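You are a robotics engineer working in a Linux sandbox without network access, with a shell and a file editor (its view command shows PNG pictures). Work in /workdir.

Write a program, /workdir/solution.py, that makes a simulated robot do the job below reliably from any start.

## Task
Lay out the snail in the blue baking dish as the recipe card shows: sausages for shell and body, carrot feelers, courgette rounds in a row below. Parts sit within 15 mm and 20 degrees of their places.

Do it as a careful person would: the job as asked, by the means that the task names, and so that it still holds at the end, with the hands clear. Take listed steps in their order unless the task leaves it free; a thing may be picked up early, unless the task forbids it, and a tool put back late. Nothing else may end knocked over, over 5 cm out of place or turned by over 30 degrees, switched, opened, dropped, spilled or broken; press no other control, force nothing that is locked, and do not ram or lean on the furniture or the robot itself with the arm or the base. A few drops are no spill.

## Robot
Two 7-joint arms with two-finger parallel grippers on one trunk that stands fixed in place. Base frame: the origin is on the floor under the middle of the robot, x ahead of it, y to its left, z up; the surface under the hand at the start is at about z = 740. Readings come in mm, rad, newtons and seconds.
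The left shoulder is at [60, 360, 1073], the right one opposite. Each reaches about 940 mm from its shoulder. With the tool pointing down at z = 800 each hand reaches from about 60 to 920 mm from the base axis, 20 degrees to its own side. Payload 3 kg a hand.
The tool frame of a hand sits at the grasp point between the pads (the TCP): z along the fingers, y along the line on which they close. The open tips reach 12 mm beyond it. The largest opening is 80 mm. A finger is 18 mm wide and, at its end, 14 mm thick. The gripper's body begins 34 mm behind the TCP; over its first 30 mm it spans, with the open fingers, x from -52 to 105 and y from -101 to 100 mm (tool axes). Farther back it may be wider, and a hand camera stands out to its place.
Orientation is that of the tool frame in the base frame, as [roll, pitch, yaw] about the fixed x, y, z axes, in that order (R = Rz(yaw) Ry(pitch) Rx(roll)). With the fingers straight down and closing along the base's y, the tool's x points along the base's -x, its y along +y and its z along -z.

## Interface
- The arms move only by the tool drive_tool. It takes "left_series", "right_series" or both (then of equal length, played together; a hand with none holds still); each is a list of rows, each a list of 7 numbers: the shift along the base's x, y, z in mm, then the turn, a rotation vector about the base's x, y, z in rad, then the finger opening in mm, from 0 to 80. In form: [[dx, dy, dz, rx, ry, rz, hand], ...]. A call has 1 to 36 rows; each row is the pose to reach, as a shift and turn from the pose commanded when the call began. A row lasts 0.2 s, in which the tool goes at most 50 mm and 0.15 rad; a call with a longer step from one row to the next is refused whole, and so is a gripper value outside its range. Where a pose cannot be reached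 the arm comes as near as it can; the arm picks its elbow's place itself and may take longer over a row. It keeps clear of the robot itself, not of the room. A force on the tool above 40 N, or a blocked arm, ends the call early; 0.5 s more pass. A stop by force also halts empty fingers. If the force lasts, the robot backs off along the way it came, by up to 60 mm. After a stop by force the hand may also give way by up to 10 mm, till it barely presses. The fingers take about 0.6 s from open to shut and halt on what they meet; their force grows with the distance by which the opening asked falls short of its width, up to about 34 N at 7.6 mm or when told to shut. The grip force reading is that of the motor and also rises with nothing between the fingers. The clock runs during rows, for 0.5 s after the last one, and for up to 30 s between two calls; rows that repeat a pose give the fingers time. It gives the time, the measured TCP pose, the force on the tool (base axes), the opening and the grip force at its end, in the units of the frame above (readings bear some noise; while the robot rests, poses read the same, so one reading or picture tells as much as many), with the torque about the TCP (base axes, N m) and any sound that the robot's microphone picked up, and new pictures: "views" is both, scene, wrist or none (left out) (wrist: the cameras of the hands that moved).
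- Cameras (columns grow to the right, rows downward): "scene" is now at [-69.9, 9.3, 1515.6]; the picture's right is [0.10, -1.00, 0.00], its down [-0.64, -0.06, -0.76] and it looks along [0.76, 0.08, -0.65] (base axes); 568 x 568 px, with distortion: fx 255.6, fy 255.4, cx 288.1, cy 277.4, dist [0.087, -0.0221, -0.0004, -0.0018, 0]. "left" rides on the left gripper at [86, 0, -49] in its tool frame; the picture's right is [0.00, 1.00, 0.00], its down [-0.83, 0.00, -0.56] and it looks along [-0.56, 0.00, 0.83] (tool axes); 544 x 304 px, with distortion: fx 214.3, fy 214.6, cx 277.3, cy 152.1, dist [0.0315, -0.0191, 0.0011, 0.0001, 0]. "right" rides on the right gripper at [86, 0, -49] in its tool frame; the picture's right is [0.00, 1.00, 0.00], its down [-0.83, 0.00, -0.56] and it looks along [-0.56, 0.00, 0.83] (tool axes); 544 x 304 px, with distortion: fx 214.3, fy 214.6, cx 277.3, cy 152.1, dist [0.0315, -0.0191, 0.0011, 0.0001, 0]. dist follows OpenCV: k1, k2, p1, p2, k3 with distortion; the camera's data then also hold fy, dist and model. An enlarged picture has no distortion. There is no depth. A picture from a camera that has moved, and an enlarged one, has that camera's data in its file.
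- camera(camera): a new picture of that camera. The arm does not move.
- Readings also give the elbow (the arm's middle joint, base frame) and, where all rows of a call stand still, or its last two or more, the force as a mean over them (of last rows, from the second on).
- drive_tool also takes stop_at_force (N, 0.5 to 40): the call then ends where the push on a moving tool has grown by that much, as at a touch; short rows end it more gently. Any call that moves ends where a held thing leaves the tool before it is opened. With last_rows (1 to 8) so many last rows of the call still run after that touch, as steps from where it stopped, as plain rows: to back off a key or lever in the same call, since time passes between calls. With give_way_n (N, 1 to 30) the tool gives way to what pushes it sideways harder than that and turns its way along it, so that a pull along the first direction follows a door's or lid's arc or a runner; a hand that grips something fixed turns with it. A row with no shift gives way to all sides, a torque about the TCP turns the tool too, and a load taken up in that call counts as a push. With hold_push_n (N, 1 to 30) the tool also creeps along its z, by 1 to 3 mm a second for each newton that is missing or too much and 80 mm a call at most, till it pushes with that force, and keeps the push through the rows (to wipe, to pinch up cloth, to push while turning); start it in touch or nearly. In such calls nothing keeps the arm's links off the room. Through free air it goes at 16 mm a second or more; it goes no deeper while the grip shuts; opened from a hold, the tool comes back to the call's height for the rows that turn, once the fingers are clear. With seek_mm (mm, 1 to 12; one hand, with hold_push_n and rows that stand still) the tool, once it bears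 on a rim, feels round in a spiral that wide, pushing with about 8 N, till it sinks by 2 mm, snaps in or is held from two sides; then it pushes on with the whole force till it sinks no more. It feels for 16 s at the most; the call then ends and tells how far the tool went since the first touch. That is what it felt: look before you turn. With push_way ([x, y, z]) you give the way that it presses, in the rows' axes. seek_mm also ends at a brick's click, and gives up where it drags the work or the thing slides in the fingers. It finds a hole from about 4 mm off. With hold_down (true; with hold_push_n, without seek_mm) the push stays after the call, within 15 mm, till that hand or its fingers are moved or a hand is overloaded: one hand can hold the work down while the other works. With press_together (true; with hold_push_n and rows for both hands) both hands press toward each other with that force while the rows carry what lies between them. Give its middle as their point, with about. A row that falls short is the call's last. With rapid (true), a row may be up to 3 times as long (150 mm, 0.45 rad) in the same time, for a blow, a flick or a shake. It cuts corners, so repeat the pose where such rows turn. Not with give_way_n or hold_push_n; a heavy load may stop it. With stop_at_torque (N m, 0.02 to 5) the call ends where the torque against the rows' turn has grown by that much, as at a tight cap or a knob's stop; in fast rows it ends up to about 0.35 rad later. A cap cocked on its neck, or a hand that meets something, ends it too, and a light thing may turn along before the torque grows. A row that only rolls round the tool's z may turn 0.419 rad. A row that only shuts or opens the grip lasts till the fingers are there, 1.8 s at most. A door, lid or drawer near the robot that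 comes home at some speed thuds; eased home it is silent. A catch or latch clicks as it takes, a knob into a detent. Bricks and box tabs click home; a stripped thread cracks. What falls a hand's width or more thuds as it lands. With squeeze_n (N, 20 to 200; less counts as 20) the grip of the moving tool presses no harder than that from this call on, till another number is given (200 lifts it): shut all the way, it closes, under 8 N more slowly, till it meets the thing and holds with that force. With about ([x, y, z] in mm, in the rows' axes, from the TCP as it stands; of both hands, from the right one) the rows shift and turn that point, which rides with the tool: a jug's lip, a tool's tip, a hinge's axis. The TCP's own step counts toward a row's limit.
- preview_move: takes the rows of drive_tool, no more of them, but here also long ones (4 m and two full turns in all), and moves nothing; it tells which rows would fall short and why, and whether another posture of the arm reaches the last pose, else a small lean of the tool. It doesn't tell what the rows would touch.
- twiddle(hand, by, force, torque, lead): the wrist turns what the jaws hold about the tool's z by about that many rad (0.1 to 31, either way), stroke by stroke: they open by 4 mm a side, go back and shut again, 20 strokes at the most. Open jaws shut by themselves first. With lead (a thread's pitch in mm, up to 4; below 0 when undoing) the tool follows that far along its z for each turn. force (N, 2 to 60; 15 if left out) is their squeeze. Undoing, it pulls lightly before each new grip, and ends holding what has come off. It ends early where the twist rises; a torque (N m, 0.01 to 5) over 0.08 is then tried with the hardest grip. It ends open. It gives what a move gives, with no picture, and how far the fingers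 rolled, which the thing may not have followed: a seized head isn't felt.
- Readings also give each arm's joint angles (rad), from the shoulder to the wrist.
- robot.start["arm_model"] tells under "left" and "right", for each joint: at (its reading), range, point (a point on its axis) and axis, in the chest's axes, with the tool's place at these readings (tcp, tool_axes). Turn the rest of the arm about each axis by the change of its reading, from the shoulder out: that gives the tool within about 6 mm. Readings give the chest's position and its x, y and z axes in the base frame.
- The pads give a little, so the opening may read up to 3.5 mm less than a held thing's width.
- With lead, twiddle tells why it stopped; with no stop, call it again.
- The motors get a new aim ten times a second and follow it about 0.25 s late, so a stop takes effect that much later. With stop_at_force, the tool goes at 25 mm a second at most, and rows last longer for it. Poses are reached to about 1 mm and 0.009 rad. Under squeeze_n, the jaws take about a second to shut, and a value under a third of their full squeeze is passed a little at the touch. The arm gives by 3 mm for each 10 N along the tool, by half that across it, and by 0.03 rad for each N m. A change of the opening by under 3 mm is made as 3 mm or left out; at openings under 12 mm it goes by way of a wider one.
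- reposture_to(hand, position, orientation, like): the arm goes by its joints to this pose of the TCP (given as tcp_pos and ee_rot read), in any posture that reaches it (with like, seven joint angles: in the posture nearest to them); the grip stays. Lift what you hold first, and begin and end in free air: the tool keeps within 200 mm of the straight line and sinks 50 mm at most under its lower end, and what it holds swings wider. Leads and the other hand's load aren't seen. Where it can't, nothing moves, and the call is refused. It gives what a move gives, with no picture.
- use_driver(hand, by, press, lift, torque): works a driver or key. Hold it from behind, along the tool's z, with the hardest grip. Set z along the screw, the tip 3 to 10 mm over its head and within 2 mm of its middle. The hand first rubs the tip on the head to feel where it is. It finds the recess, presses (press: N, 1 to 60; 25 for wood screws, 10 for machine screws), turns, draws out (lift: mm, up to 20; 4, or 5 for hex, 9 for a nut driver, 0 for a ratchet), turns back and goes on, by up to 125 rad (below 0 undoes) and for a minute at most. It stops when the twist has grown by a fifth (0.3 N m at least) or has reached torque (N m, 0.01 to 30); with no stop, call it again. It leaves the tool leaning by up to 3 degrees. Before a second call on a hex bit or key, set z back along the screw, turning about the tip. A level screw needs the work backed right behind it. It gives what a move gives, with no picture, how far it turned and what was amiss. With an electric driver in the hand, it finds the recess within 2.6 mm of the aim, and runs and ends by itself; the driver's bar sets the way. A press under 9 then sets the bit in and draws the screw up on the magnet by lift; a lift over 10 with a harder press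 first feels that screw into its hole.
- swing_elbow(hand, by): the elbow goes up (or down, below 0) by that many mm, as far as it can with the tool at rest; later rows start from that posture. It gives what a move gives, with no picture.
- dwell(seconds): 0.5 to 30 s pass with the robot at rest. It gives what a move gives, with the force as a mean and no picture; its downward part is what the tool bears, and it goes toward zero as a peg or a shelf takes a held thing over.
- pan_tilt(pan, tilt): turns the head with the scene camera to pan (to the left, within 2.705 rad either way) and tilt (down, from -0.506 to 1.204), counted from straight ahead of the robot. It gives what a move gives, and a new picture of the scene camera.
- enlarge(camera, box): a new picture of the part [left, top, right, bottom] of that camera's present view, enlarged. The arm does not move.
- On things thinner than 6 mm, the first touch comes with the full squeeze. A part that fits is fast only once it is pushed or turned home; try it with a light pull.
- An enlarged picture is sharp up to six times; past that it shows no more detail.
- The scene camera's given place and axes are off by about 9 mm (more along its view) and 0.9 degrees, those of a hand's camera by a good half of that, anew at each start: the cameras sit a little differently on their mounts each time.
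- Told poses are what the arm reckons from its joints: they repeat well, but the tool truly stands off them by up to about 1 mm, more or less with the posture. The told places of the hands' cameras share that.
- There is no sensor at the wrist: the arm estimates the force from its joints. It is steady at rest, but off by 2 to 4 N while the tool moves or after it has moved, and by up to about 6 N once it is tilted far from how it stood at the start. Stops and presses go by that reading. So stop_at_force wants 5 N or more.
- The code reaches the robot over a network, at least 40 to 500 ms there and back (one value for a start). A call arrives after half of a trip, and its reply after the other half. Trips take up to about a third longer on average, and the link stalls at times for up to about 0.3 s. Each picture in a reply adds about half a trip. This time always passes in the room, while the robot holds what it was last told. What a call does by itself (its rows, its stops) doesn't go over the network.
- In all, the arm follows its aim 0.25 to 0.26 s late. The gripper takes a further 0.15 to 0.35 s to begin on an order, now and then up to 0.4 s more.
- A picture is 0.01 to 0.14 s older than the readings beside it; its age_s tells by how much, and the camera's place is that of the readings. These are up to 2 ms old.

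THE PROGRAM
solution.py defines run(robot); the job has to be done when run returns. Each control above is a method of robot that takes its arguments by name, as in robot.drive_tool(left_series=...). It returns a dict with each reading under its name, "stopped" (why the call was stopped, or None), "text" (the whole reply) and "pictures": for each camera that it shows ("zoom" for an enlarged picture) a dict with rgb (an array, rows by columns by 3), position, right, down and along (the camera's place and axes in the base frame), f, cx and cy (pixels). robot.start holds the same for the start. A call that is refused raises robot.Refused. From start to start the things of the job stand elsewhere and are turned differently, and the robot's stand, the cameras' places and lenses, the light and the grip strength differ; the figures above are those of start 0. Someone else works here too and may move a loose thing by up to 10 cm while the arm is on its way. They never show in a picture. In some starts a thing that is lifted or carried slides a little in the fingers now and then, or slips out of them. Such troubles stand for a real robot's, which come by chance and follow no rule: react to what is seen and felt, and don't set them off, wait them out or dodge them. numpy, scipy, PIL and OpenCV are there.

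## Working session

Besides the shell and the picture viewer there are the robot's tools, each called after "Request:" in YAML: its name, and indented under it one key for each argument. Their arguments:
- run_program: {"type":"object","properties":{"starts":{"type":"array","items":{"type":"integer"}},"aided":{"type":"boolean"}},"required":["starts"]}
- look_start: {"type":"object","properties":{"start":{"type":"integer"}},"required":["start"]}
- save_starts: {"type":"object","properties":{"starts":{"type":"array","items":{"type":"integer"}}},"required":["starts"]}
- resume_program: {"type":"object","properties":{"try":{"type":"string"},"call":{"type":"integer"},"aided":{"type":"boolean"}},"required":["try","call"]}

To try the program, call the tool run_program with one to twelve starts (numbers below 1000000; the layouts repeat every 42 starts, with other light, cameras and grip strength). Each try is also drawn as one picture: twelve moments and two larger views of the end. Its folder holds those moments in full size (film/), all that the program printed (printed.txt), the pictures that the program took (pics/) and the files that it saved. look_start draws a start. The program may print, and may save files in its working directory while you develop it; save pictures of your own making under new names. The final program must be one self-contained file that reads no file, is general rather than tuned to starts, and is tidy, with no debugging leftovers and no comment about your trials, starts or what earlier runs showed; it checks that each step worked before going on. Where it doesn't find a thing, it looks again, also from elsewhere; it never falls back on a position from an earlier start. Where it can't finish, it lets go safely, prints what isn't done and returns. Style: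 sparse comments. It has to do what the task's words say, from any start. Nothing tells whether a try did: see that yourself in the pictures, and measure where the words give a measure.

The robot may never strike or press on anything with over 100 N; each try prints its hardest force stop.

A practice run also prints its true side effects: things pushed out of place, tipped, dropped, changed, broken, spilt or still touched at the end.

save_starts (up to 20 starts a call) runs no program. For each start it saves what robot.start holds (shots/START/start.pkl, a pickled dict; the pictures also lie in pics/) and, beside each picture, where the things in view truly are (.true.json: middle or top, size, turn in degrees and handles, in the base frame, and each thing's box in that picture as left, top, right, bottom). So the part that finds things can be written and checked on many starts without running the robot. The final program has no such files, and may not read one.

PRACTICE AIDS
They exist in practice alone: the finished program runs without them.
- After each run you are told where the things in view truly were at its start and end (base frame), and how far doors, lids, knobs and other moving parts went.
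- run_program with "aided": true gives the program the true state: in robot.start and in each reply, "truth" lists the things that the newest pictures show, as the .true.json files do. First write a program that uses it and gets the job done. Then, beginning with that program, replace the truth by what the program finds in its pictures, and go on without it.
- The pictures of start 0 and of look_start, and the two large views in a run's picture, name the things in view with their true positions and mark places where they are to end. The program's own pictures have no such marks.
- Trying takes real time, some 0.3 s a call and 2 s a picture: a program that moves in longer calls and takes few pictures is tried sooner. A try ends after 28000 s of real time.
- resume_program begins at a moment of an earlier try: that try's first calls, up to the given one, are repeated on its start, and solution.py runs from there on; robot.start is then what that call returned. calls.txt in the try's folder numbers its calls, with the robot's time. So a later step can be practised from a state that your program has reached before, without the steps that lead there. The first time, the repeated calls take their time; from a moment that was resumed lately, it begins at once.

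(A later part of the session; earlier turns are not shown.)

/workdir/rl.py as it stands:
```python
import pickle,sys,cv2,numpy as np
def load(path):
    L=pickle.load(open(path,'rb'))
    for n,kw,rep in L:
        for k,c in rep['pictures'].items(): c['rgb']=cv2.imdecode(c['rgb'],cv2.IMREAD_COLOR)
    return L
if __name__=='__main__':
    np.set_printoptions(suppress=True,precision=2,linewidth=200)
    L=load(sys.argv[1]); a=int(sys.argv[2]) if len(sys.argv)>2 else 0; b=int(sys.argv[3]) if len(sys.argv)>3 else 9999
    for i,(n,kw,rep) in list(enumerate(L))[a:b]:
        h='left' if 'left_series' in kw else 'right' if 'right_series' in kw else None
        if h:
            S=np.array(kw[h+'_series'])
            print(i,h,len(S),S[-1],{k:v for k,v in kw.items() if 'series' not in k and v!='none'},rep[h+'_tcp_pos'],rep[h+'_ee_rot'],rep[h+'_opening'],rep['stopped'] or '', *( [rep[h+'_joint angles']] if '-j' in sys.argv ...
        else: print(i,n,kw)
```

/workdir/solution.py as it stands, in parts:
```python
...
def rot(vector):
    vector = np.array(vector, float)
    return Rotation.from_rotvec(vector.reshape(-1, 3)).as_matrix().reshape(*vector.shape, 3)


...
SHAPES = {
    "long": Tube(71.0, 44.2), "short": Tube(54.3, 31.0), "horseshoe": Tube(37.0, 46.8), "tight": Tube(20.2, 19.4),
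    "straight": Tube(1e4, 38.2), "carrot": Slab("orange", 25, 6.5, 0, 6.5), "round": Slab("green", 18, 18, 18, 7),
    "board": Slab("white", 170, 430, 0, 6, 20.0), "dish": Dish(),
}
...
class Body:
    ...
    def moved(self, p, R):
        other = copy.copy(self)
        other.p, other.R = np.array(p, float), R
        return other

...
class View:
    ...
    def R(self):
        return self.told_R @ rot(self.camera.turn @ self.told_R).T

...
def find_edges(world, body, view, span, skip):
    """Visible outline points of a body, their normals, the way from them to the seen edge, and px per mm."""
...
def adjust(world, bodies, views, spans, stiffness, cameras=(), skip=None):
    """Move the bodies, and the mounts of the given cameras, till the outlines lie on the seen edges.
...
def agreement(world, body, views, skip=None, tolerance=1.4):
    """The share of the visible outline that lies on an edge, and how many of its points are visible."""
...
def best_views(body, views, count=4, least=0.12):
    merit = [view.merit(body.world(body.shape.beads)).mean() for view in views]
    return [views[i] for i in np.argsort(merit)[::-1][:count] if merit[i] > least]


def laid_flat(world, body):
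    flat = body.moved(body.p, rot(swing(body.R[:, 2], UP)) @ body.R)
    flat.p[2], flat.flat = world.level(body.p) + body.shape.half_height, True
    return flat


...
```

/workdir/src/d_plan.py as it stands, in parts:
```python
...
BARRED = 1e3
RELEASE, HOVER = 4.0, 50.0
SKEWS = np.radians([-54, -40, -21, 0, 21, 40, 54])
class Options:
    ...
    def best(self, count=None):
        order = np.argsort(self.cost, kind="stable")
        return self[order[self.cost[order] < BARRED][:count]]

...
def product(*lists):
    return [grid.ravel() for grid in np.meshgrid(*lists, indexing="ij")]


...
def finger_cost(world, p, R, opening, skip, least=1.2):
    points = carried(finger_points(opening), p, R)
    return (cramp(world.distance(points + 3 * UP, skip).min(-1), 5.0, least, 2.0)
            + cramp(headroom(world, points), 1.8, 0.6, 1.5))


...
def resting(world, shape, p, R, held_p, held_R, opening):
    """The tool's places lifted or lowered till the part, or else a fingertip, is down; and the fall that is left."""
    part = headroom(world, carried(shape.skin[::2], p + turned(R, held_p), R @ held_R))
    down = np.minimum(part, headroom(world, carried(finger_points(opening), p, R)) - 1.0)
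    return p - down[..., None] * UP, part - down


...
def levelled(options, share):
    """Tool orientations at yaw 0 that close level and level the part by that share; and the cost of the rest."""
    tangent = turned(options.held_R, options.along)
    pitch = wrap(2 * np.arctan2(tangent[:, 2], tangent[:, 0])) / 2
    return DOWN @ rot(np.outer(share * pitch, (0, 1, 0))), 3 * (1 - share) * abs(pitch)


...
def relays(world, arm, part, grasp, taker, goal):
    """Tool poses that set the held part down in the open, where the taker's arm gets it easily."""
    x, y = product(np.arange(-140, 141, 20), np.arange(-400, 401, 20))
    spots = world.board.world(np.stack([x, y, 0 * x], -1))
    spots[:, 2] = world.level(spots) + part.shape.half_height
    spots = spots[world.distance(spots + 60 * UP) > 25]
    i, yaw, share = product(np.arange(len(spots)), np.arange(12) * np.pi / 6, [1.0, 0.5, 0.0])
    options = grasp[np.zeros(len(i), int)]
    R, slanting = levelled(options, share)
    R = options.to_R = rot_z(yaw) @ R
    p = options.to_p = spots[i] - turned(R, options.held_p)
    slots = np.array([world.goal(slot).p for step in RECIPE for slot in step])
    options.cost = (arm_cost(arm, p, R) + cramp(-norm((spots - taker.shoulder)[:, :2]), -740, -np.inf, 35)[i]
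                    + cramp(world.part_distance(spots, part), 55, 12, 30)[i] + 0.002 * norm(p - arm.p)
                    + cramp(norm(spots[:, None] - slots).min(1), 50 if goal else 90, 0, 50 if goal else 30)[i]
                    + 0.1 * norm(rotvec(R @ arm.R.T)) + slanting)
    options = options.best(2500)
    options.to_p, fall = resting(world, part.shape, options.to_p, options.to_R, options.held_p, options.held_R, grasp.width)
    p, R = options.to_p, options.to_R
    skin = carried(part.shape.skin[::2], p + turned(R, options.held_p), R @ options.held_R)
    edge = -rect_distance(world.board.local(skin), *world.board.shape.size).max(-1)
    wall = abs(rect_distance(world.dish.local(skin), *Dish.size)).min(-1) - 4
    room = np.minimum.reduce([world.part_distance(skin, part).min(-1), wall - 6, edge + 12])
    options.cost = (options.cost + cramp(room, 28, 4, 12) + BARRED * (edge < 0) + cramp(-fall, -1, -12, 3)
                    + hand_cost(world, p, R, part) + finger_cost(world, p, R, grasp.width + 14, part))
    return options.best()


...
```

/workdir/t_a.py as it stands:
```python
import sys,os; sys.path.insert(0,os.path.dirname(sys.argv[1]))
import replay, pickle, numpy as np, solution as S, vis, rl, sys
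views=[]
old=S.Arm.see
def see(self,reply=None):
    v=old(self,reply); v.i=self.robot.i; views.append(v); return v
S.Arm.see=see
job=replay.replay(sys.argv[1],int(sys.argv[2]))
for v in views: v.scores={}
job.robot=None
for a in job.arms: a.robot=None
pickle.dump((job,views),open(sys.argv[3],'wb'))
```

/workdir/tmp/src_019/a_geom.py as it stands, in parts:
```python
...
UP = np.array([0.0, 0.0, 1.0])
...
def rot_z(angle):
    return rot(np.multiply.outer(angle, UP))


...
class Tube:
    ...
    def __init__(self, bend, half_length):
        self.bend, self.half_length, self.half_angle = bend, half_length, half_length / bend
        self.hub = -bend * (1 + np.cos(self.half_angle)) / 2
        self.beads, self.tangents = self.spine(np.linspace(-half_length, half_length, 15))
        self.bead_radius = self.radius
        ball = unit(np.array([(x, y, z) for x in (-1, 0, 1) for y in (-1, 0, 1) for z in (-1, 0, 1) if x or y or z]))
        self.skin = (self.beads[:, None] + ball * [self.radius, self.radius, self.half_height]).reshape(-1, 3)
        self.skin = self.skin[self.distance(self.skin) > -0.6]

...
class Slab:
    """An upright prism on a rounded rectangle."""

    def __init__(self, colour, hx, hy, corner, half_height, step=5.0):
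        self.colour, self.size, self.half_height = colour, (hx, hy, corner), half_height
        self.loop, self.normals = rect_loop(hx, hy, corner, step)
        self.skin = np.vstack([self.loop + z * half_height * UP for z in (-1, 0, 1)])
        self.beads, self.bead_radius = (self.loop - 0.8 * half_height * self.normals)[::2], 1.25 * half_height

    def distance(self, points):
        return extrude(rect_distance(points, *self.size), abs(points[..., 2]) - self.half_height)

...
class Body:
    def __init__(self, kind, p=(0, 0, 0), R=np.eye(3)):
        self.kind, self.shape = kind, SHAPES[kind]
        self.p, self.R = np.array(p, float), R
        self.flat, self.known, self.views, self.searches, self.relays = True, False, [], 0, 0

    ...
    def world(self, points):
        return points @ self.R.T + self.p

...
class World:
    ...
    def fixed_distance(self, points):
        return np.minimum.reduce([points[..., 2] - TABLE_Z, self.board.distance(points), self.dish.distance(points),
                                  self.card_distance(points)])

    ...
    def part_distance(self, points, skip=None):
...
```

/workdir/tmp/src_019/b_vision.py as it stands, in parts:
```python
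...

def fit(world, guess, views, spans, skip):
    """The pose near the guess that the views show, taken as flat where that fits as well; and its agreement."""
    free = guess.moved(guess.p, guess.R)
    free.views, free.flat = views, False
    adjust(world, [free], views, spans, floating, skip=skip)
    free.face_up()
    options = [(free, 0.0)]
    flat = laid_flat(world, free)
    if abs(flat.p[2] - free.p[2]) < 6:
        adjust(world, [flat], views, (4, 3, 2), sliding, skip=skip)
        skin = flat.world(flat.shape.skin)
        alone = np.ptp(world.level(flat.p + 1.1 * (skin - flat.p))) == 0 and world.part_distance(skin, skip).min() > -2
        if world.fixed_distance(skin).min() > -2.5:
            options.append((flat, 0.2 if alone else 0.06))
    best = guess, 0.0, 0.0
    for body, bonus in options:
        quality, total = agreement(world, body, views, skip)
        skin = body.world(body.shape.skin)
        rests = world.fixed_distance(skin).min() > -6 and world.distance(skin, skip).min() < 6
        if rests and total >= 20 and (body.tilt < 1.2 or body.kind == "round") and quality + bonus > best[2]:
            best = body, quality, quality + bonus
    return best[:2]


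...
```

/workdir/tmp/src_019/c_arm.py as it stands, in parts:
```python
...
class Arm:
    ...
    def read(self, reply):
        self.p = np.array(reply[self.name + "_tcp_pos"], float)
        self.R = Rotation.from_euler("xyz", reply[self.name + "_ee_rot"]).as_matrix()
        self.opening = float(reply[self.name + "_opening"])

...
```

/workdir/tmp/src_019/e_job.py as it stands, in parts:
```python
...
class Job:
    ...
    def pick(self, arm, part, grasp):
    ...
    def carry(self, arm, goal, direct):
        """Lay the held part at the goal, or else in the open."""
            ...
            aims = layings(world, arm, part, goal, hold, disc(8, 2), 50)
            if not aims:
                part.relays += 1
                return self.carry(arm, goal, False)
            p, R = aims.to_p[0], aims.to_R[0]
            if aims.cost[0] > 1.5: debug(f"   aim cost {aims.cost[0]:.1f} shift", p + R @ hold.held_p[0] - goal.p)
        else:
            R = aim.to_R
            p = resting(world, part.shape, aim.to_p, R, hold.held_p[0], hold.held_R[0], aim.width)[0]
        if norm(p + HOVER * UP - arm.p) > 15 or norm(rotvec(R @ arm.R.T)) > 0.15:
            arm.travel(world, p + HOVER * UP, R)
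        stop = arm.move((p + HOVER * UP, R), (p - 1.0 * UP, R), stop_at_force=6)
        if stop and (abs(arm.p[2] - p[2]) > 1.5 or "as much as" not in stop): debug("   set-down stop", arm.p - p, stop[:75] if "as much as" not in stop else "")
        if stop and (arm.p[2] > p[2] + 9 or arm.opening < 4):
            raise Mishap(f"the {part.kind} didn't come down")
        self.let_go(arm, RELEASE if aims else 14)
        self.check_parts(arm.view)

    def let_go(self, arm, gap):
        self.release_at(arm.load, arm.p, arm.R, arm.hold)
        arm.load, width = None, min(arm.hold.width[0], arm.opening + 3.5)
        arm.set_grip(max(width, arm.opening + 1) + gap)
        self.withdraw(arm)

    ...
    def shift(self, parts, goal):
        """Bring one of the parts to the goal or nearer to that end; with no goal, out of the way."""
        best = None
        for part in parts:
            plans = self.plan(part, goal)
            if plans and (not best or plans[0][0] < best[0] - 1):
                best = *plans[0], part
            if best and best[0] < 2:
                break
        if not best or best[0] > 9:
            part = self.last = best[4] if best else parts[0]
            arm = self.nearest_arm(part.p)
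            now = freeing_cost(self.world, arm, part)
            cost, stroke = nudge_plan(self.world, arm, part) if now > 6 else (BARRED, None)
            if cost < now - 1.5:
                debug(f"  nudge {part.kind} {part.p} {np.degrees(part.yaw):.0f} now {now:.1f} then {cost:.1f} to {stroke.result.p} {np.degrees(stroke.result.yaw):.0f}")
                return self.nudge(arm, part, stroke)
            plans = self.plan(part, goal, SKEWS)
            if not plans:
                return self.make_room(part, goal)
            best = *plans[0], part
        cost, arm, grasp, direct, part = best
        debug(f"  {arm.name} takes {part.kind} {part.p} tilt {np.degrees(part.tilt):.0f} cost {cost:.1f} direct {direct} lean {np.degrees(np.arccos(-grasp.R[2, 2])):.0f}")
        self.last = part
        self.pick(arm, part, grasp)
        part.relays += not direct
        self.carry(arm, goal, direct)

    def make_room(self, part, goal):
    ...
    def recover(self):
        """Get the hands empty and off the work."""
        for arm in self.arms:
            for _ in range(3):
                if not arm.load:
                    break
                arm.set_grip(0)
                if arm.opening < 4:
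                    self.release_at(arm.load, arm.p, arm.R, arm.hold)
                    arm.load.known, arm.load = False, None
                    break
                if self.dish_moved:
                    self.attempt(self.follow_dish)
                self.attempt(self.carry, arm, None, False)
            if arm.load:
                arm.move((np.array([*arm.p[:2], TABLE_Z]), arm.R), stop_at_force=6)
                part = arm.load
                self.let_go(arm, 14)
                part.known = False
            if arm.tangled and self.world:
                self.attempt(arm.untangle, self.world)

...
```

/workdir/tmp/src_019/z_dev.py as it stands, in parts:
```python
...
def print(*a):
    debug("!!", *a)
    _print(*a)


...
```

View /workdir/tmp/b.png

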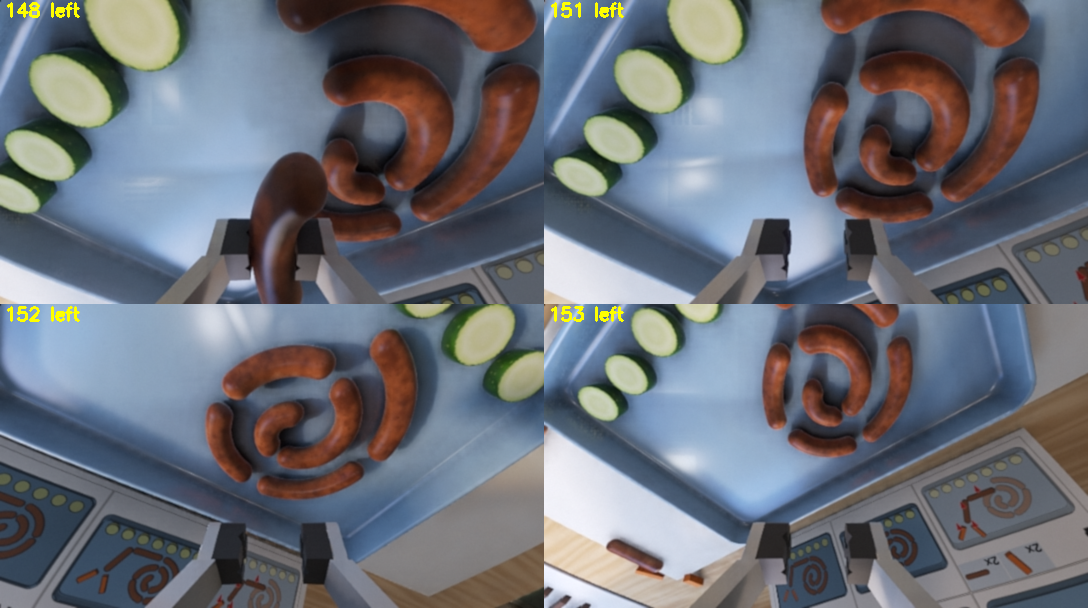

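```bash
cd /workdir && export OMP_NUM_THREADS=1 && python - <<'E'
import rl,cv2,numpy as np
L=rl.load('runs/017_start5/log.pkl')
print([i for i,(n,kw,r) in enumerate(L) if r['pictures'] and i>125])
ims=[]
for i,(x,y) in ((136,(190,20)),(151,(230,20)),(152,(180,10)),(153,(180,0))):
    pic=list(L[i][2]['pictures'].values())
    if not pic: continue
    ims.append(cv2.resize(pic[0]['rgb'][y:y+220,x:x+270],None,fx=2.4,fy=2.4,interpolation=cv2.INTER_CUBIC))
while len(ims)<4: ims.append(ims[0]*0)
cv2.imwrite('tmp/b.png',np.vstack([np.hstack(ims[:2]),np.hstack(ims[2:])])[...,::-1])
E
ls runs/017_start5/film
```

```text
[127, 128, 129, 130, 134, 137, 138, 141, 144, 145, 148, 151, 152, 153, 154, 155, 158, 161, 162, 163, 164, 165, 166, 167, 168, 169, 170, 171, 174, 175, 176, 177, 178, 179, 180, 181, 184, 187, 188, 191, 194, 196, 199, 202, 204, 205, 206, 208, 209, 210]
00_0s.png
01_21s.png
02_48s.png
03_89s.png
04_116s.png
05_157s.png
06_220s.png
07_275s.png
08_348s.png
09_434s.png
10_539s.png
11_661s.png
```

View /workdir/tmp/b.png

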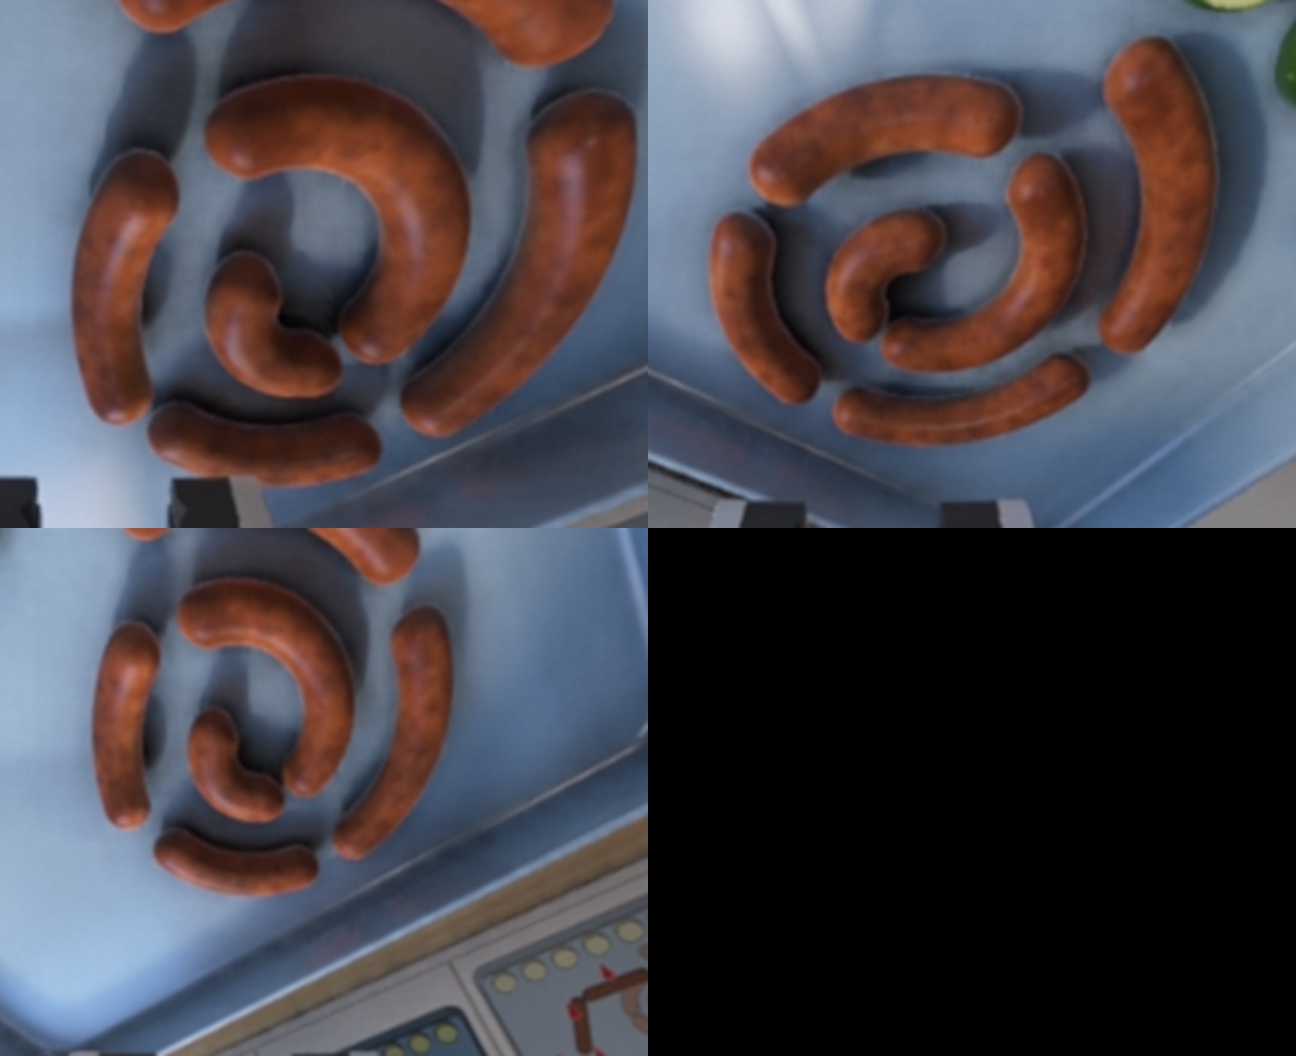

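```bash
cd /workdir && ls shots | tr '\n' ' '; ls shots/5 shots/5/pics; python - <<'E'
import json,glob
d=json.load(open(sorted(glob.glob('shots/5/pics/*scene*.true.json'))[0]))
print(json.dumps(d)[:900])
E
grep -h "takes" runs/01[5-9]*/debug.txt | grep -v "tilt [0-9] " | grep -v -E "round|carrot|straight" | cut -c1-110
```

```text
0 1 10 11 12 13 14 15 16 17 18 19 2 3 4 5 6 7 8 9 shots/5:
pics
start.pkl

shots/5/pics:
000_left.json
000_left.png
000_left.true.json
000_right.json
000_right.png
000_right.true.json
000_scene.json
000_scene.png
000_scene.true.json
{"time_s": 0.0, "things": [{"name": "tight curled sausage", "centre": [508.0, 505.0, 761.0], "size": [52.0, 28.0, 18.0], "yaw": 94.0, "tilt": 0, "foot_top_z": [752.0, 770.0], "box": [168, 287, 183, 295]}, {"name": "horseshoe sausage", "centre": [740.0, 375.0, 761.0], "size": [90.0, 45.0, 18.0], "yaw": 0.0, "tilt": 0, "foot_top_z": [752.0, 770.0], "box": [222, 246, 236, 261]}, {"name": "short curved sausage", "centre": [472.0, 319.0, 753.0], "size": [78.0, 27.0, 18.0], "yaw": -164.0, "tilt": 45, "foot_top_z": [730.0, 777.0], "box": [218, 295, 226, 316]}, {"name": "short curved sausage", "centre": [673.0, 445.0, 761.0], "size": [78.0, 27.0, 18.0], "yaw": 3.0, "tilt": 0, "foot_top_z": [752.0, 770.0], "box": [203, 255, 212, 270]}, {"name": "long curved sausage", "centre": [835.0, 398.0, 761.0], "size": [102.0, 31.0, 18.0], "yaw": 106.0, "tilt": 0, "foot_top_z": [752.0, 770.0], "box": [218, 2
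[93]   left takes tight [532.3 265.  754.2] tilt 47 cost 2.5 direct True lean 35
[109]   left takes long [735.7 556.1 758.3] tilt 26 cost 2.6 direct False lean 0
[131]   left takes short [544.  377.4 760.8] tilt 21 cost 1.0 direct True lean 15
[127]   left takes long [488.8 419.7 753.6] tilt 51 cost 2.7 direct False lean 6
[89]   right takes tight [481.6 199.  754.2] tilt 43 cost 4.2 direct False lean 9
[100]   left takes tight [477.3 201.7 752.2] tilt 40 cost 4.4 direct True lean 23
[99]   left takes tight [530.1 508.3 752.4] tilt 43 cost 4.0 direct False lean 15
[135]   left takes long [886.9 419.1 759. ] tilt 34 cost 2.9 direct False lean 14
[88]   left takes tight [483.1 134.8 752.1] tilt 44 cost 3.1 direct True lean 23
[111]   left takes long [586.2 561.5 752.9] tilt 43 cost 3.7 direct False lean 6
[137]   left takes short [470.9 319.4 753.7] tilt 42 cost 2.6 direct False lean 7
[106]   left takes tight [529.9 508.4 752.5] tilt 42 cost 3.9 direct False lean 15
[98]   left takes long [854.1 515.3 756.8] tilt 20 cost 3.8 direct False lean 6
[113]   left takes long [614.2 615.  753.6] tilt 45 cost 3.4 direct False lean 6
[116]   left takes long [591.5 463.4 758. ] tilt 14 cost 1.2 direct True lean 15
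```

```bash
cd /workdir && python - <<'E'
import json,glob
for s in range(20):
    T={}
    for f in sorted(glob.glob(f'shots/{s}/pics/*.true.json')):
        for t in json.load(open(f))['things']:
            T[tuple(t['centre'])]=t
    for t in T.values():
        if 'sausage' in t['name'] and t['tilt']: print(s,t['name'][:6],t['centre'],t['yaw'],t['tilt'],t['foot_top_z'])
E
```

```text
0 tight  [489.0, 475.0, 753.0] 84.0 52 [733.0, 773.0]
0 short  [467.0, 315.0, 753.0] 172.0 44 [731.0, 774.0]
1 tight  [532.0, 265.0, 752.0] 86.0 45 [733.0, 772.0]
1 short  [545.0, 379.0, 760.0] 24.0 23 [736.0, 784.0]
1 long c [736.0, 556.0, 759.0] 101.0 26 [737.0, 781.0]
1 straig [514.0, -194.0, 749.0] -72.0 180 [740.0, 758.0]
2 long c [449.0, 329.0, 749.0] 98.0 180 [740.0, 758.0]
2 straig [716.0, -375.0, 757.0] 129.0 15 [738.0, 777.0]
3 long c [488.0, 419.0, 755.0] -93.0 46 [737.0, 772.0]
5 short  [472.0, 319.0, 753.0] -164.0 45 [730.0, 777.0]
5 long c [587.0, 562.0, 754.0] 5.0 41 [733.0, 774.0]
6 tight  [481.0, 199.0, 754.0] 171.0 45 [729.0, 778.0]
7 tight  [530.0, 510.0, 752.0] 69.0 45 [733.0, 772.0]
8 long c [853.0, 516.0, 757.0] 107.0 20 [737.0, 776.0]
8 long c [614.0, 616.0, 754.0] -4.0 44 [734.0, 774.0]
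9 long c [591.0, 463.0, 759.0] 101.0 13 [738.0, 779.0]
10 straig [769.0, -419.0, 759.0] 111.0 15 [738.0, 780.0]
11 long c [886.0, 419.0, 760.0] -2.0 32 [736.0, 783.0]
11 straig [577.0, -364.0, 760.0] -62.0 18 [737.0, 783.0]
11 straig [717.0, -370.0, 759.0] 130.0 17 [737.0, 780.0]
12 straig [846.0, -339.0, 760.0] 179.0 16 [738.0, 782.0]
13 tight  [501.0, 437.0, 761.0] 19.0 1 [752.0, 771.0]
13 straig [863.0, -166.0, 749.0] -83.0 44 [736.0, 762.0]
14 tight  [483.0, 134.0, 752.0] 94.0 45 [733.0, 772.0]
15 tight  [486.0, 171.0, 756.0] -134.0 24 [736.0, 776.0]
15 long c [861.0, 464.0, 754.0] -78.0 44 [734.0, 773.0]
15 straig [495.0, -279.0, 760.0] 174.0 16 [738.0, 783.0]
16 long c [485.0, 406.0, 758.0] -47.0 14 [737.0, 778.0]
16 straig [481.0, -272.0, 757.0] -3.0 12 [738.0, 776.0]
17 tight  [542.0, 272.0, 758.0] -157.0 41 [733.0, 782.0]
17 short  [746.0, 466.0, 752.0] 5.0 44 [733.0, 771.0]
18 short  [897.0, 486.0, 758.0] 18.0 40 [735.0, 782.0]
18 straig [535.0, -237.0, 758.0] -167.0 13 [738.0, 778.0]
19 straig [851.0, -349.0, 758.0] -141.0 16 [737.0, 779.0]
```

```bash
cd /workdir && export OMP_NUM_THREADS=1 && cat replay.py | head -50; (for s in 4 5 8; do python t_a.py runs/017_start$s/log.pkl 999 tmp/e$s.pkl >/dev/null 2>tmp/err$s.txt; done) & (for s in 9 10 14; do python t_a.py runs/017_start$s/log.pkl 999 tmp/e$s.pkl >/dev/null 2>tmp/err$s.txt; done); wait; ls -la tmp/e*.pkl; tail -n 2 tmp/err*.txt
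```

```text
"""Replay a log against the current solution; when the log ends or diverges, a kinematic stand-in without pictures stops the run."""
import sys, rl, numpy as np, solution as S
class End(BaseException): pass
class Refused(Exception): pass
class Robot:
    Refused=Refused
    def __init__(s,path,loose=False): s.L=rl.load(path); s.start=s.L[0][2]; s.i=0; s.loose=loose; s.log=[0]
    def __getattr__(s,name):
        def call(**kw):
            s.i+=1
            if s.i>=len(s.L): raise End('log ended')
            n,k,rep=s.L[s.i]
            if n!=name or set(k)!=set(kw): raise End(f'diverged at {s.i}: {n} {list(k)} vs {name} {list(kw)}')
            for key in k:
                if 'series' in key and not s.loose and abs(np.array(k[key][-1])-kw[key][-1]).max()>3: raise End(f'diverged at {s.i}: {np.array(k[key][-1])} vs {np.array(kw[key][-1])}')
            s.log.append(0)
            return rep
        return call
def replay(path,stop=None,loose=False):
    r=Robot(path,loose)
    if stop: r.L=r.L[:stop+1]
    S._recs.append(r); del S._lines[:]
    job=S.Job(r)
    try: job.work()
    except End as e: print(e)
    return job
if __name__=='__main__':
    job=replay(sys.argv[1],int(sys.argv[2]) if len(sys.argv)>2 else None)
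    print('\n'.join(S._lines[-30:]))
-rw-r--r-- 1 agent agent 58328793 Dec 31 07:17 tmp/e10.pkl
-rw-r--r-- 1 agent agent 49058845 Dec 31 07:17 tmp/e14.pkl
-rw-r--r-- 1 agent agent 62963569 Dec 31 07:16 tmp/e4.pkl
-rw-r--r-- 1 agent agent 72233697 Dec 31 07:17 tmp/e5.pkl
-rw-r--r-- 1 agent agent 53031658 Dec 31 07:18 tmp/e8.pkl
-rw-r--r-- 1 agent agent 55018042 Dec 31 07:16 tmp/e9.pkl
==> tmp/err10.txt <==

==> tmp/err14.txt <==

==> tmp/err4.txt <==

==> tmp/err5.txt <==

==> tmp/err8.txt <==

==> tmp/err9.txt <==
```

```bash
cd /workdir && export OMP_NUM_THREADS=1 && cat > t_roll.py <<'E'
import sys,pickle,numpy as np
from solution import *
import builtins; print=builtins.print
def rolled(world,body,roll):
    b=laid_flat(world,body); b.R=b.R@rot([roll,0,0])
    b.p[2]+=abs(np.sin(roll))*b.shape.beads[7,1]
    return b
def sharp(world,b,views,skip):
    r=[]
    for v in views:
        _,_,way,scale=find_edges(world,b,v,4,skip)
        if len(way)<5: continue
        seen=~np.isnan(way)
        sw=np.clip(np.median(way[seen]),-0.5,1.5) if seen.any() else 0
        r.append(np.where(seen,way-sw,9))
    r=np.concatenate(r); return np.mean(1/(1+(r/0.8)**2))
if __name__=='__main__':
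  for s in sys.argv[1:]:
    job,views=pickle.load(open(f'tmp/e{s}.pkl','rb')); w=job.world
    for p in w.parts: p.shape=SHAPES[p.kind]
    out=[]
    for p in w.parts:
        if p.kind in('short','long','tight'):
            vs=best_views(p,views[-6:],4,0.3); t=[]
            for roll in (0,-0.785,0.785):
                b=rolled(w,p,roll); adjust(w,[b],vs,(6,4,3,2),sliding,skip=p)
                t.append(f'{agreement(w,b,vs,p)[0]:.2f}/{sharp(w,b,vs,p):.2f}')
            b=p.moved(p.p,p.R); adjust(w,[b],vs,(6,4,3,2),floating,skip=p)
            print(s,p.kind,len(vs),*t,'free roll',round(np.degrees(np.arcsin(b.R[2,1]))),'z',round(b.p[2],1))
E
python t_roll.py 4 5 8 9 10 14
```

```text
4 tight 4 0.97/0.73 0.84/0.50 0.84/0.51 free roll 2 z 767.9
4 long 4 0.96/0.76 0.69/0.47 0.68/0.43 free roll 2 z 767.6
4 long 4 0.99/0.82 0.52/0.29 0.70/0.43 free roll -1 z 767.3
4 short 4 0.99/0.79 0.94/0.67 0.73/0.39 free roll 4 z 767.8
4 short 4 0.97/0.69 0.74/0.41 0.87/0.59 free roll -1 z 768.3
5 tight 4 0.83/0.50 0.69/0.38 0.74/0.46 free roll 2 z 767.6
5 long 4 0.91/0.60 0.70/0.47 0.64/0.37 free roll 4 z 768.7
5 long 4 0.98/0.77 0.52/0.28 0.72/0.43 free roll 0 z 767.8
5 short 4 0.80/0.51 0.88/0.62 0.74/0.49 free roll -1 z 771.5
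5 short 4 0.90/0.61 0.65/0.34 0.75/0.46 free roll -7 z 766.5
8 tight 4 0.98/0.80 0.84/0.48 0.85/0.58 free roll 0 z 767.4
8 long 4 1.00/0.85 0.74/0.52 0.67/0.42 free roll -2 z 767.1
8 long 4 0.99/0.82 0.53/0.29 0.73/0.48 free roll -1 z 767.6
8 short 4 0.99/0.82 0.78/0.44 0.88/0.61 free roll -5 z 767.4
8 short 4 0.99/0.85 0.93/0.66 0.75/0.39 free roll 5 z 766.8
9 tight 4 0.98/0.77 0.82/0.47 0.86/0.54 free roll 3 z 766.9
9 long 4 0.99/0.85 0.75/0.54 0.63/0.42 free roll 2 z 767.3
9 long 4 0.98/0.82 0.52/0.30 0.68/0.45 free roll -1 z 766.6
9 short 4 0.99/0.77 0.73/0.40 0.83/0.58 free roll -5 z 766.3
9 short 4 0.99/0.84 0.94/0.70 0.75/0.40 free roll 6 z 767.9
10 tight 4 0.97/0.74 0.84/0.46 0.87/0.58 free roll 5 z 768.1
10 long 4 0.98/0.78 0.50/0.29 0.72/0.47 free roll -1 z 768.0
10 long 4 0.98/0.85 0.76/0.55 0.64/0.40 free roll -3 z 767.7
10 short 4 0.96/0.81 0.69/0.36 0.82/0.56 free roll -3 z 766.7
10 short 4 0.97/0.86 0.91/0.70 0.72/0.39 free roll 4 z 766.9
14 tight 4 0.91/0.64 0.81/0.44 0.87/0.60 free roll 2 z 768.9
14 long 4 0.97/0.78 0.74/0.53 0.65/0.40 free roll -1 z 768.5
14 long 4 0.93/0.64 0.49/0.29 0.74/0.45 free roll 0 z 769.0
14 short 4 0.98/0.77 0.92/0.65 0.75/0.42 free roll 6 z 767.9
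14 short 4 0.98/0.76 0.71/0.35 0.94/0.62 free roll -5 z 768.1
```

```bash
cd /workdir && export OMP_NUM_THREADS=1 && python - <<'E'
def sub(p,a,b,n=1):
    s=open(p).read(); assert s.count(a)>=1,(p,a); assert n==0 or s.count(a)==n,(p,a,s.count(a)); open(p,'w').write(s.replace(a,b))
A,B,C,D,E=['src/'+n for n in('a_geom.py','b_vision.py','c_arm.py','d_plan.py','e_job.py')]
sub(A,"""        self.bead_radius = self.radius
""","""        self.bead_radius, self.bulge = self.radius, self.beads[7, 1]
        self.rocks = 2 < self.bulge < 8
""")
sub(A,'''    """An upright prism on a rounded rectangle."""
''','''    """An upright prism on a rounded rectangle."""
    rocks = False
''')
sub(B,"""def fit(world, guess, views, spans, skip):
    \"\"\"The pose near the guess that the views show, taken as flat where that fits as well; and its agreement.\"\"\"
""","""def rocked(flat):
    \"\"\"A gently bent sausage also stays on its back, with its ends in the air.\"\"\"
    return flat.moved(flat.p + np.sqrt(0.5) * flat.shape.bulge * UP, flat.R @ rot([-np.pi / 4, 0, 0]))


def fit(world, guess, views, spans, skip):
    \"\"\"The pose near the guess that the views show, taken as flat where that fits as well; and its agreement.\"\"\"
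""")
sub(B,"""    if abs(flat.p[2] - free.p[2]) < 6:
        adjust(world, [flat], views, (4, 3, 2), sliding, skip=skip)
        skin = flat.world(flat.shape.skin)
        alone = np.ptp(world.level(flat.p + 1.1 * (skin - flat.p))) == 0 and world.part_distance(skin, skip).min() > -2
        if world.fixed_distance(skin).min() > -2.5:
            options.append((flat, 0.2 if alone else 0.06))
""","""    for body in [flat, rocked(flat)] if flat.shape.rocks else [flat]:
        if abs(body.p[2] - free.p[2]) < 6:
            adjust(world, [body], views, (4, 3, 2), sliding, skip=skip)
            skin = body.world(body.shape.skin)
            level = np.ptp(world.level(body.p + 1.1 * (skin - body.p))) == 0
            alone = level and world.part_distance(skin, skip).min() > -2
            if world.fixed_distance(skin).min() > -2.5:
                options.append((body, (0.2 if alone else 0.06) - 0.02 * (body is not flat)))
""")
sub(D,"RELEASE, HOVER = 4.0, 50.0","RELEASE, WIDE_RELEASE, HOVER = 4.0, 14.0, 50.0")
sub(D,"""    i, yaw, share = product(np.arange(len(spots)), np.arange(12) * np.pi / 6, [1.0, 0.5, 0.0])
    options = grasp[np.zeros(len(i), int)]
    R, slanting = levelled(options, share)
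    R = options.to_R = rot_z(yaw) @ R
""","""    askew = grasp.held_R[0, 1, 2]
    tipping = 0.42 * np.sign(askew) * (abs(askew) > 0.4)  # a part that is held on its side must fall flat
    i, yaw, share, roll = product(np.arange(len(spots)), np.arange(12) * np.pi / 6, [1.0, 0.5, 0.0], list({0, tipping}))
    options, opening = grasp[np.zeros(len(i), int)], grasp.width + WIDE_RELEASE
    R, slanting = levelled(options, share)
    R = options.to_R = rot_z(yaw) @ rot(np.outer(roll, (1, 0, 0))) @ R
""")
sub(D,"""+ slanting)
    options = options.best(2500)
    options.to_p, fall = resting(world, part.shape, options.to_p, options.to_R, options.held_p, options.held_R, grasp.width)
""","""+ slanting + 25 * (roll != tipping))
    options = options.best(3000)
    options.to_p, fall = resting(world, part.shape, options.to_p, options.to_R, options.held_p, options.held_R, opening)
""")
sub(D,"finger_cost(world, p, R, grasp.width + 14, part)","finger_cost(world, p, R, opening, part)")
sub(E,"hold.held_R[0], aim.width)[0]","hold.held_R[0], aim.width + WIDE_RELEASE)[0]")
sub(E,"RELEASE if aims else 14","RELEASE if aims else WIDE_RELEASE")
sub(E,"self.let_go(arm, 14)","self.let_go(arm, WIDE_RELEASE)")
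sub(E,"""        self.last = part
        self.pick(arm, part, grasp)
        part.relays += not direct
        self.carry(arm, goal, direct)
""","""        self.last, doubtful = part, part.tilt > 0.3 and (part.shape.rocks or part.tilt > 1.1)
        self.pick(arm, part, grasp)
        part.relays += not direct
        self.carry(arm, goal, direct)
        part.known &= not doubtful
""")
# nudging threshold
sub(A,"self.flat, self.known, self.views, self.searches, self.relays = True, False, [], 0, 0",
      "self.flat, self.known, self.views = True, False, []\n        self.searches = self.relays = self.misses = 0")
sub(E,"""        if not best or best[0] > 9:
            part = self.last = best[4] if best else parts[0]
""","""        part = self.last = best[4] if best else parts[0]
        if not best or best[0] > 9 or part.misses > 1:
""")
sub(E,"if now > 6 else (BARRED, None)","if now > 10 - 4 * part.misses else (BARRED, None)")
sub(E,"""        self.last, doubtful = part, part.tilt""","""        doubtful = part.tilt""")
sub(E,"""        self.pick(arm, part, grasp)
        part.relays += not direct
""","""        part.misses += 1
        self.pick(arm, part, grasp)
        part.misses, part.relays = 0, part.relays + (not direct)
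""")
E
cat t_perc.py | head -40; cat t_c.py
```

```text
import sys,pickle,time,util,rl,glob
from lib import *
np.set_printoptions(suppress=True,linewidth=200,precision=1)
def loadrun(path):
    cams={'left':Camera(),'right':Camera(),'scene':Camera()}; out=[]
    for i,(n,kw,st) in enumerate(rl.load(path)):
        for k,c in st['pictures'].items():
            if i==0: continue
            tool=None if k=='scene' else (np.array(st[k+'_tcp_pos']),Rotation.from_euler('xyz',st[k+'_ee_rot']).as_matrix(),st[k+'_opening'])
            v=View(c,cams[k],tool); v.i=i; v.name=k; out.append(v)
    return cams,out
def calib(path):
    cams,vs=loadrun(path)
    w=World(*spot_dish([v for v in vs if v.name=='scene'][0]))
    hv=[v for v in vs if v.name!='scene'][:14]
    calibrate(w,hv)
    return w,cams,hv
def perceive(path):
    w,cams,hv=calib(path)
    detect(w,hv)
    refine(w,hv)
    return w,cams,hv
def kindof(t): return {'courgette':'round'}.get(t['name'].split()[0],t['name'].split()[0])
def compare(w,T):
    E=[];msg=[]
    for t in T:
        kind=kindof(t)
        c=[p for p in w.parts if p.kind==kind and p.known]
        if not c: msg.append(f'MISSING {kind} {t["centre"]}'); continue
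        p=min(c,key=lambda p:norm(p.p-t['centre'])); d=p.p-t['centre']
        per=PERIOD.get(kind,2*np.pi); dy=0 if kind=='round' else np.degrees((p.yaw-np.radians(t['yaw'])+np.pi/2)%np.pi-np.pi/2)
        tt=t['tilt']; tt=0 if tt in (90,180) or (kind=='straight' and tt>30) else tt
        dt=np.degrees(p.tilt)-tt
        if norm(d)<8: E.append([*d,dy,dt])
        if norm(d)>2.2 or abs(dy)>4 or abs(dt)>6: msg.append(f"{kind} {t['centre']} d{d} dyaw{dy:.0f} tilt {np.degrees(p.tilt):.0f}/{t['tilt']} q{agreement(w,p,p.views)[0]:.2f}")
    return np.array(E),msg
def find(s): return [p for p in sorted(glob.glob(f'runs/*_start{s}/log.pkl')) if 11<=int(p[5:8])<=13][-1]
if __name__=='__main__':
    for s in map(int,sys.argv[1:]):
        t0=time.time(); w,cams,hv=perceive(find(s))
from t_plan import *
def best(w,part,A,sk):
    G=grasps(w,part,sk); r=[]
    for arm in A:
        g=G[:]; g.cost=g.cost+arm_cost(arm,g.p,g.R); g=g.best()
        if len(g): r.append(g[0])
    if not r: return 'none',999
    g=min(r,key=lambda g:g.cost); return f'{g.cost:.1f} skew {np.degrees(g.skew):.0f} lean {np.degrees(np.arccos(-g.R[2,2])):.0f}',g.cost
if __name__=='__main__':
  for s in range(20):
    w=pickle.load(open(f'tmp/w{s}.pkl','rb')); A=arms(s)
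    for p in w.parts: p.shape=SHAPES[p.kind]
    for p in w.others():
        a,c=best(w,p,A,(0.,))
        if c>6:
            t0=time.time(); b,c=best(w,p,A,SKEWS); t=time.time()-t0
            ps=w.parts; w.parts=[p]; d,c=best(w,p,A,SKEWS); w.parts=ps
            print(s,p.kind,p.p,f'yaw {np.degrees(p.yaw):.0f} tilt {np.degrees(p.tilt):.0f}',w.board.local(p.p)[:2],'|',a,'|',b,'| alone',d,f'{t:.1f}s')
  w=pickle.load(open(f'tmp/w7.pkl','rb')); A=arms(7)
  for p in w.parts: p.shape=SHAPES[p.kind]
  p=min(w.parts,key=lambda p:norm(p.p[:2]-(905,492)))
  for q,y in (((908,494,749),-88),((924,524,749),-92),((932,527,749),-100)):
      p.p,p.R=np.array(q,float),rot_z(np.radians(y)); print(q,best(w,p,A,(0.,)),best(w,p,A,SKEWS))
```

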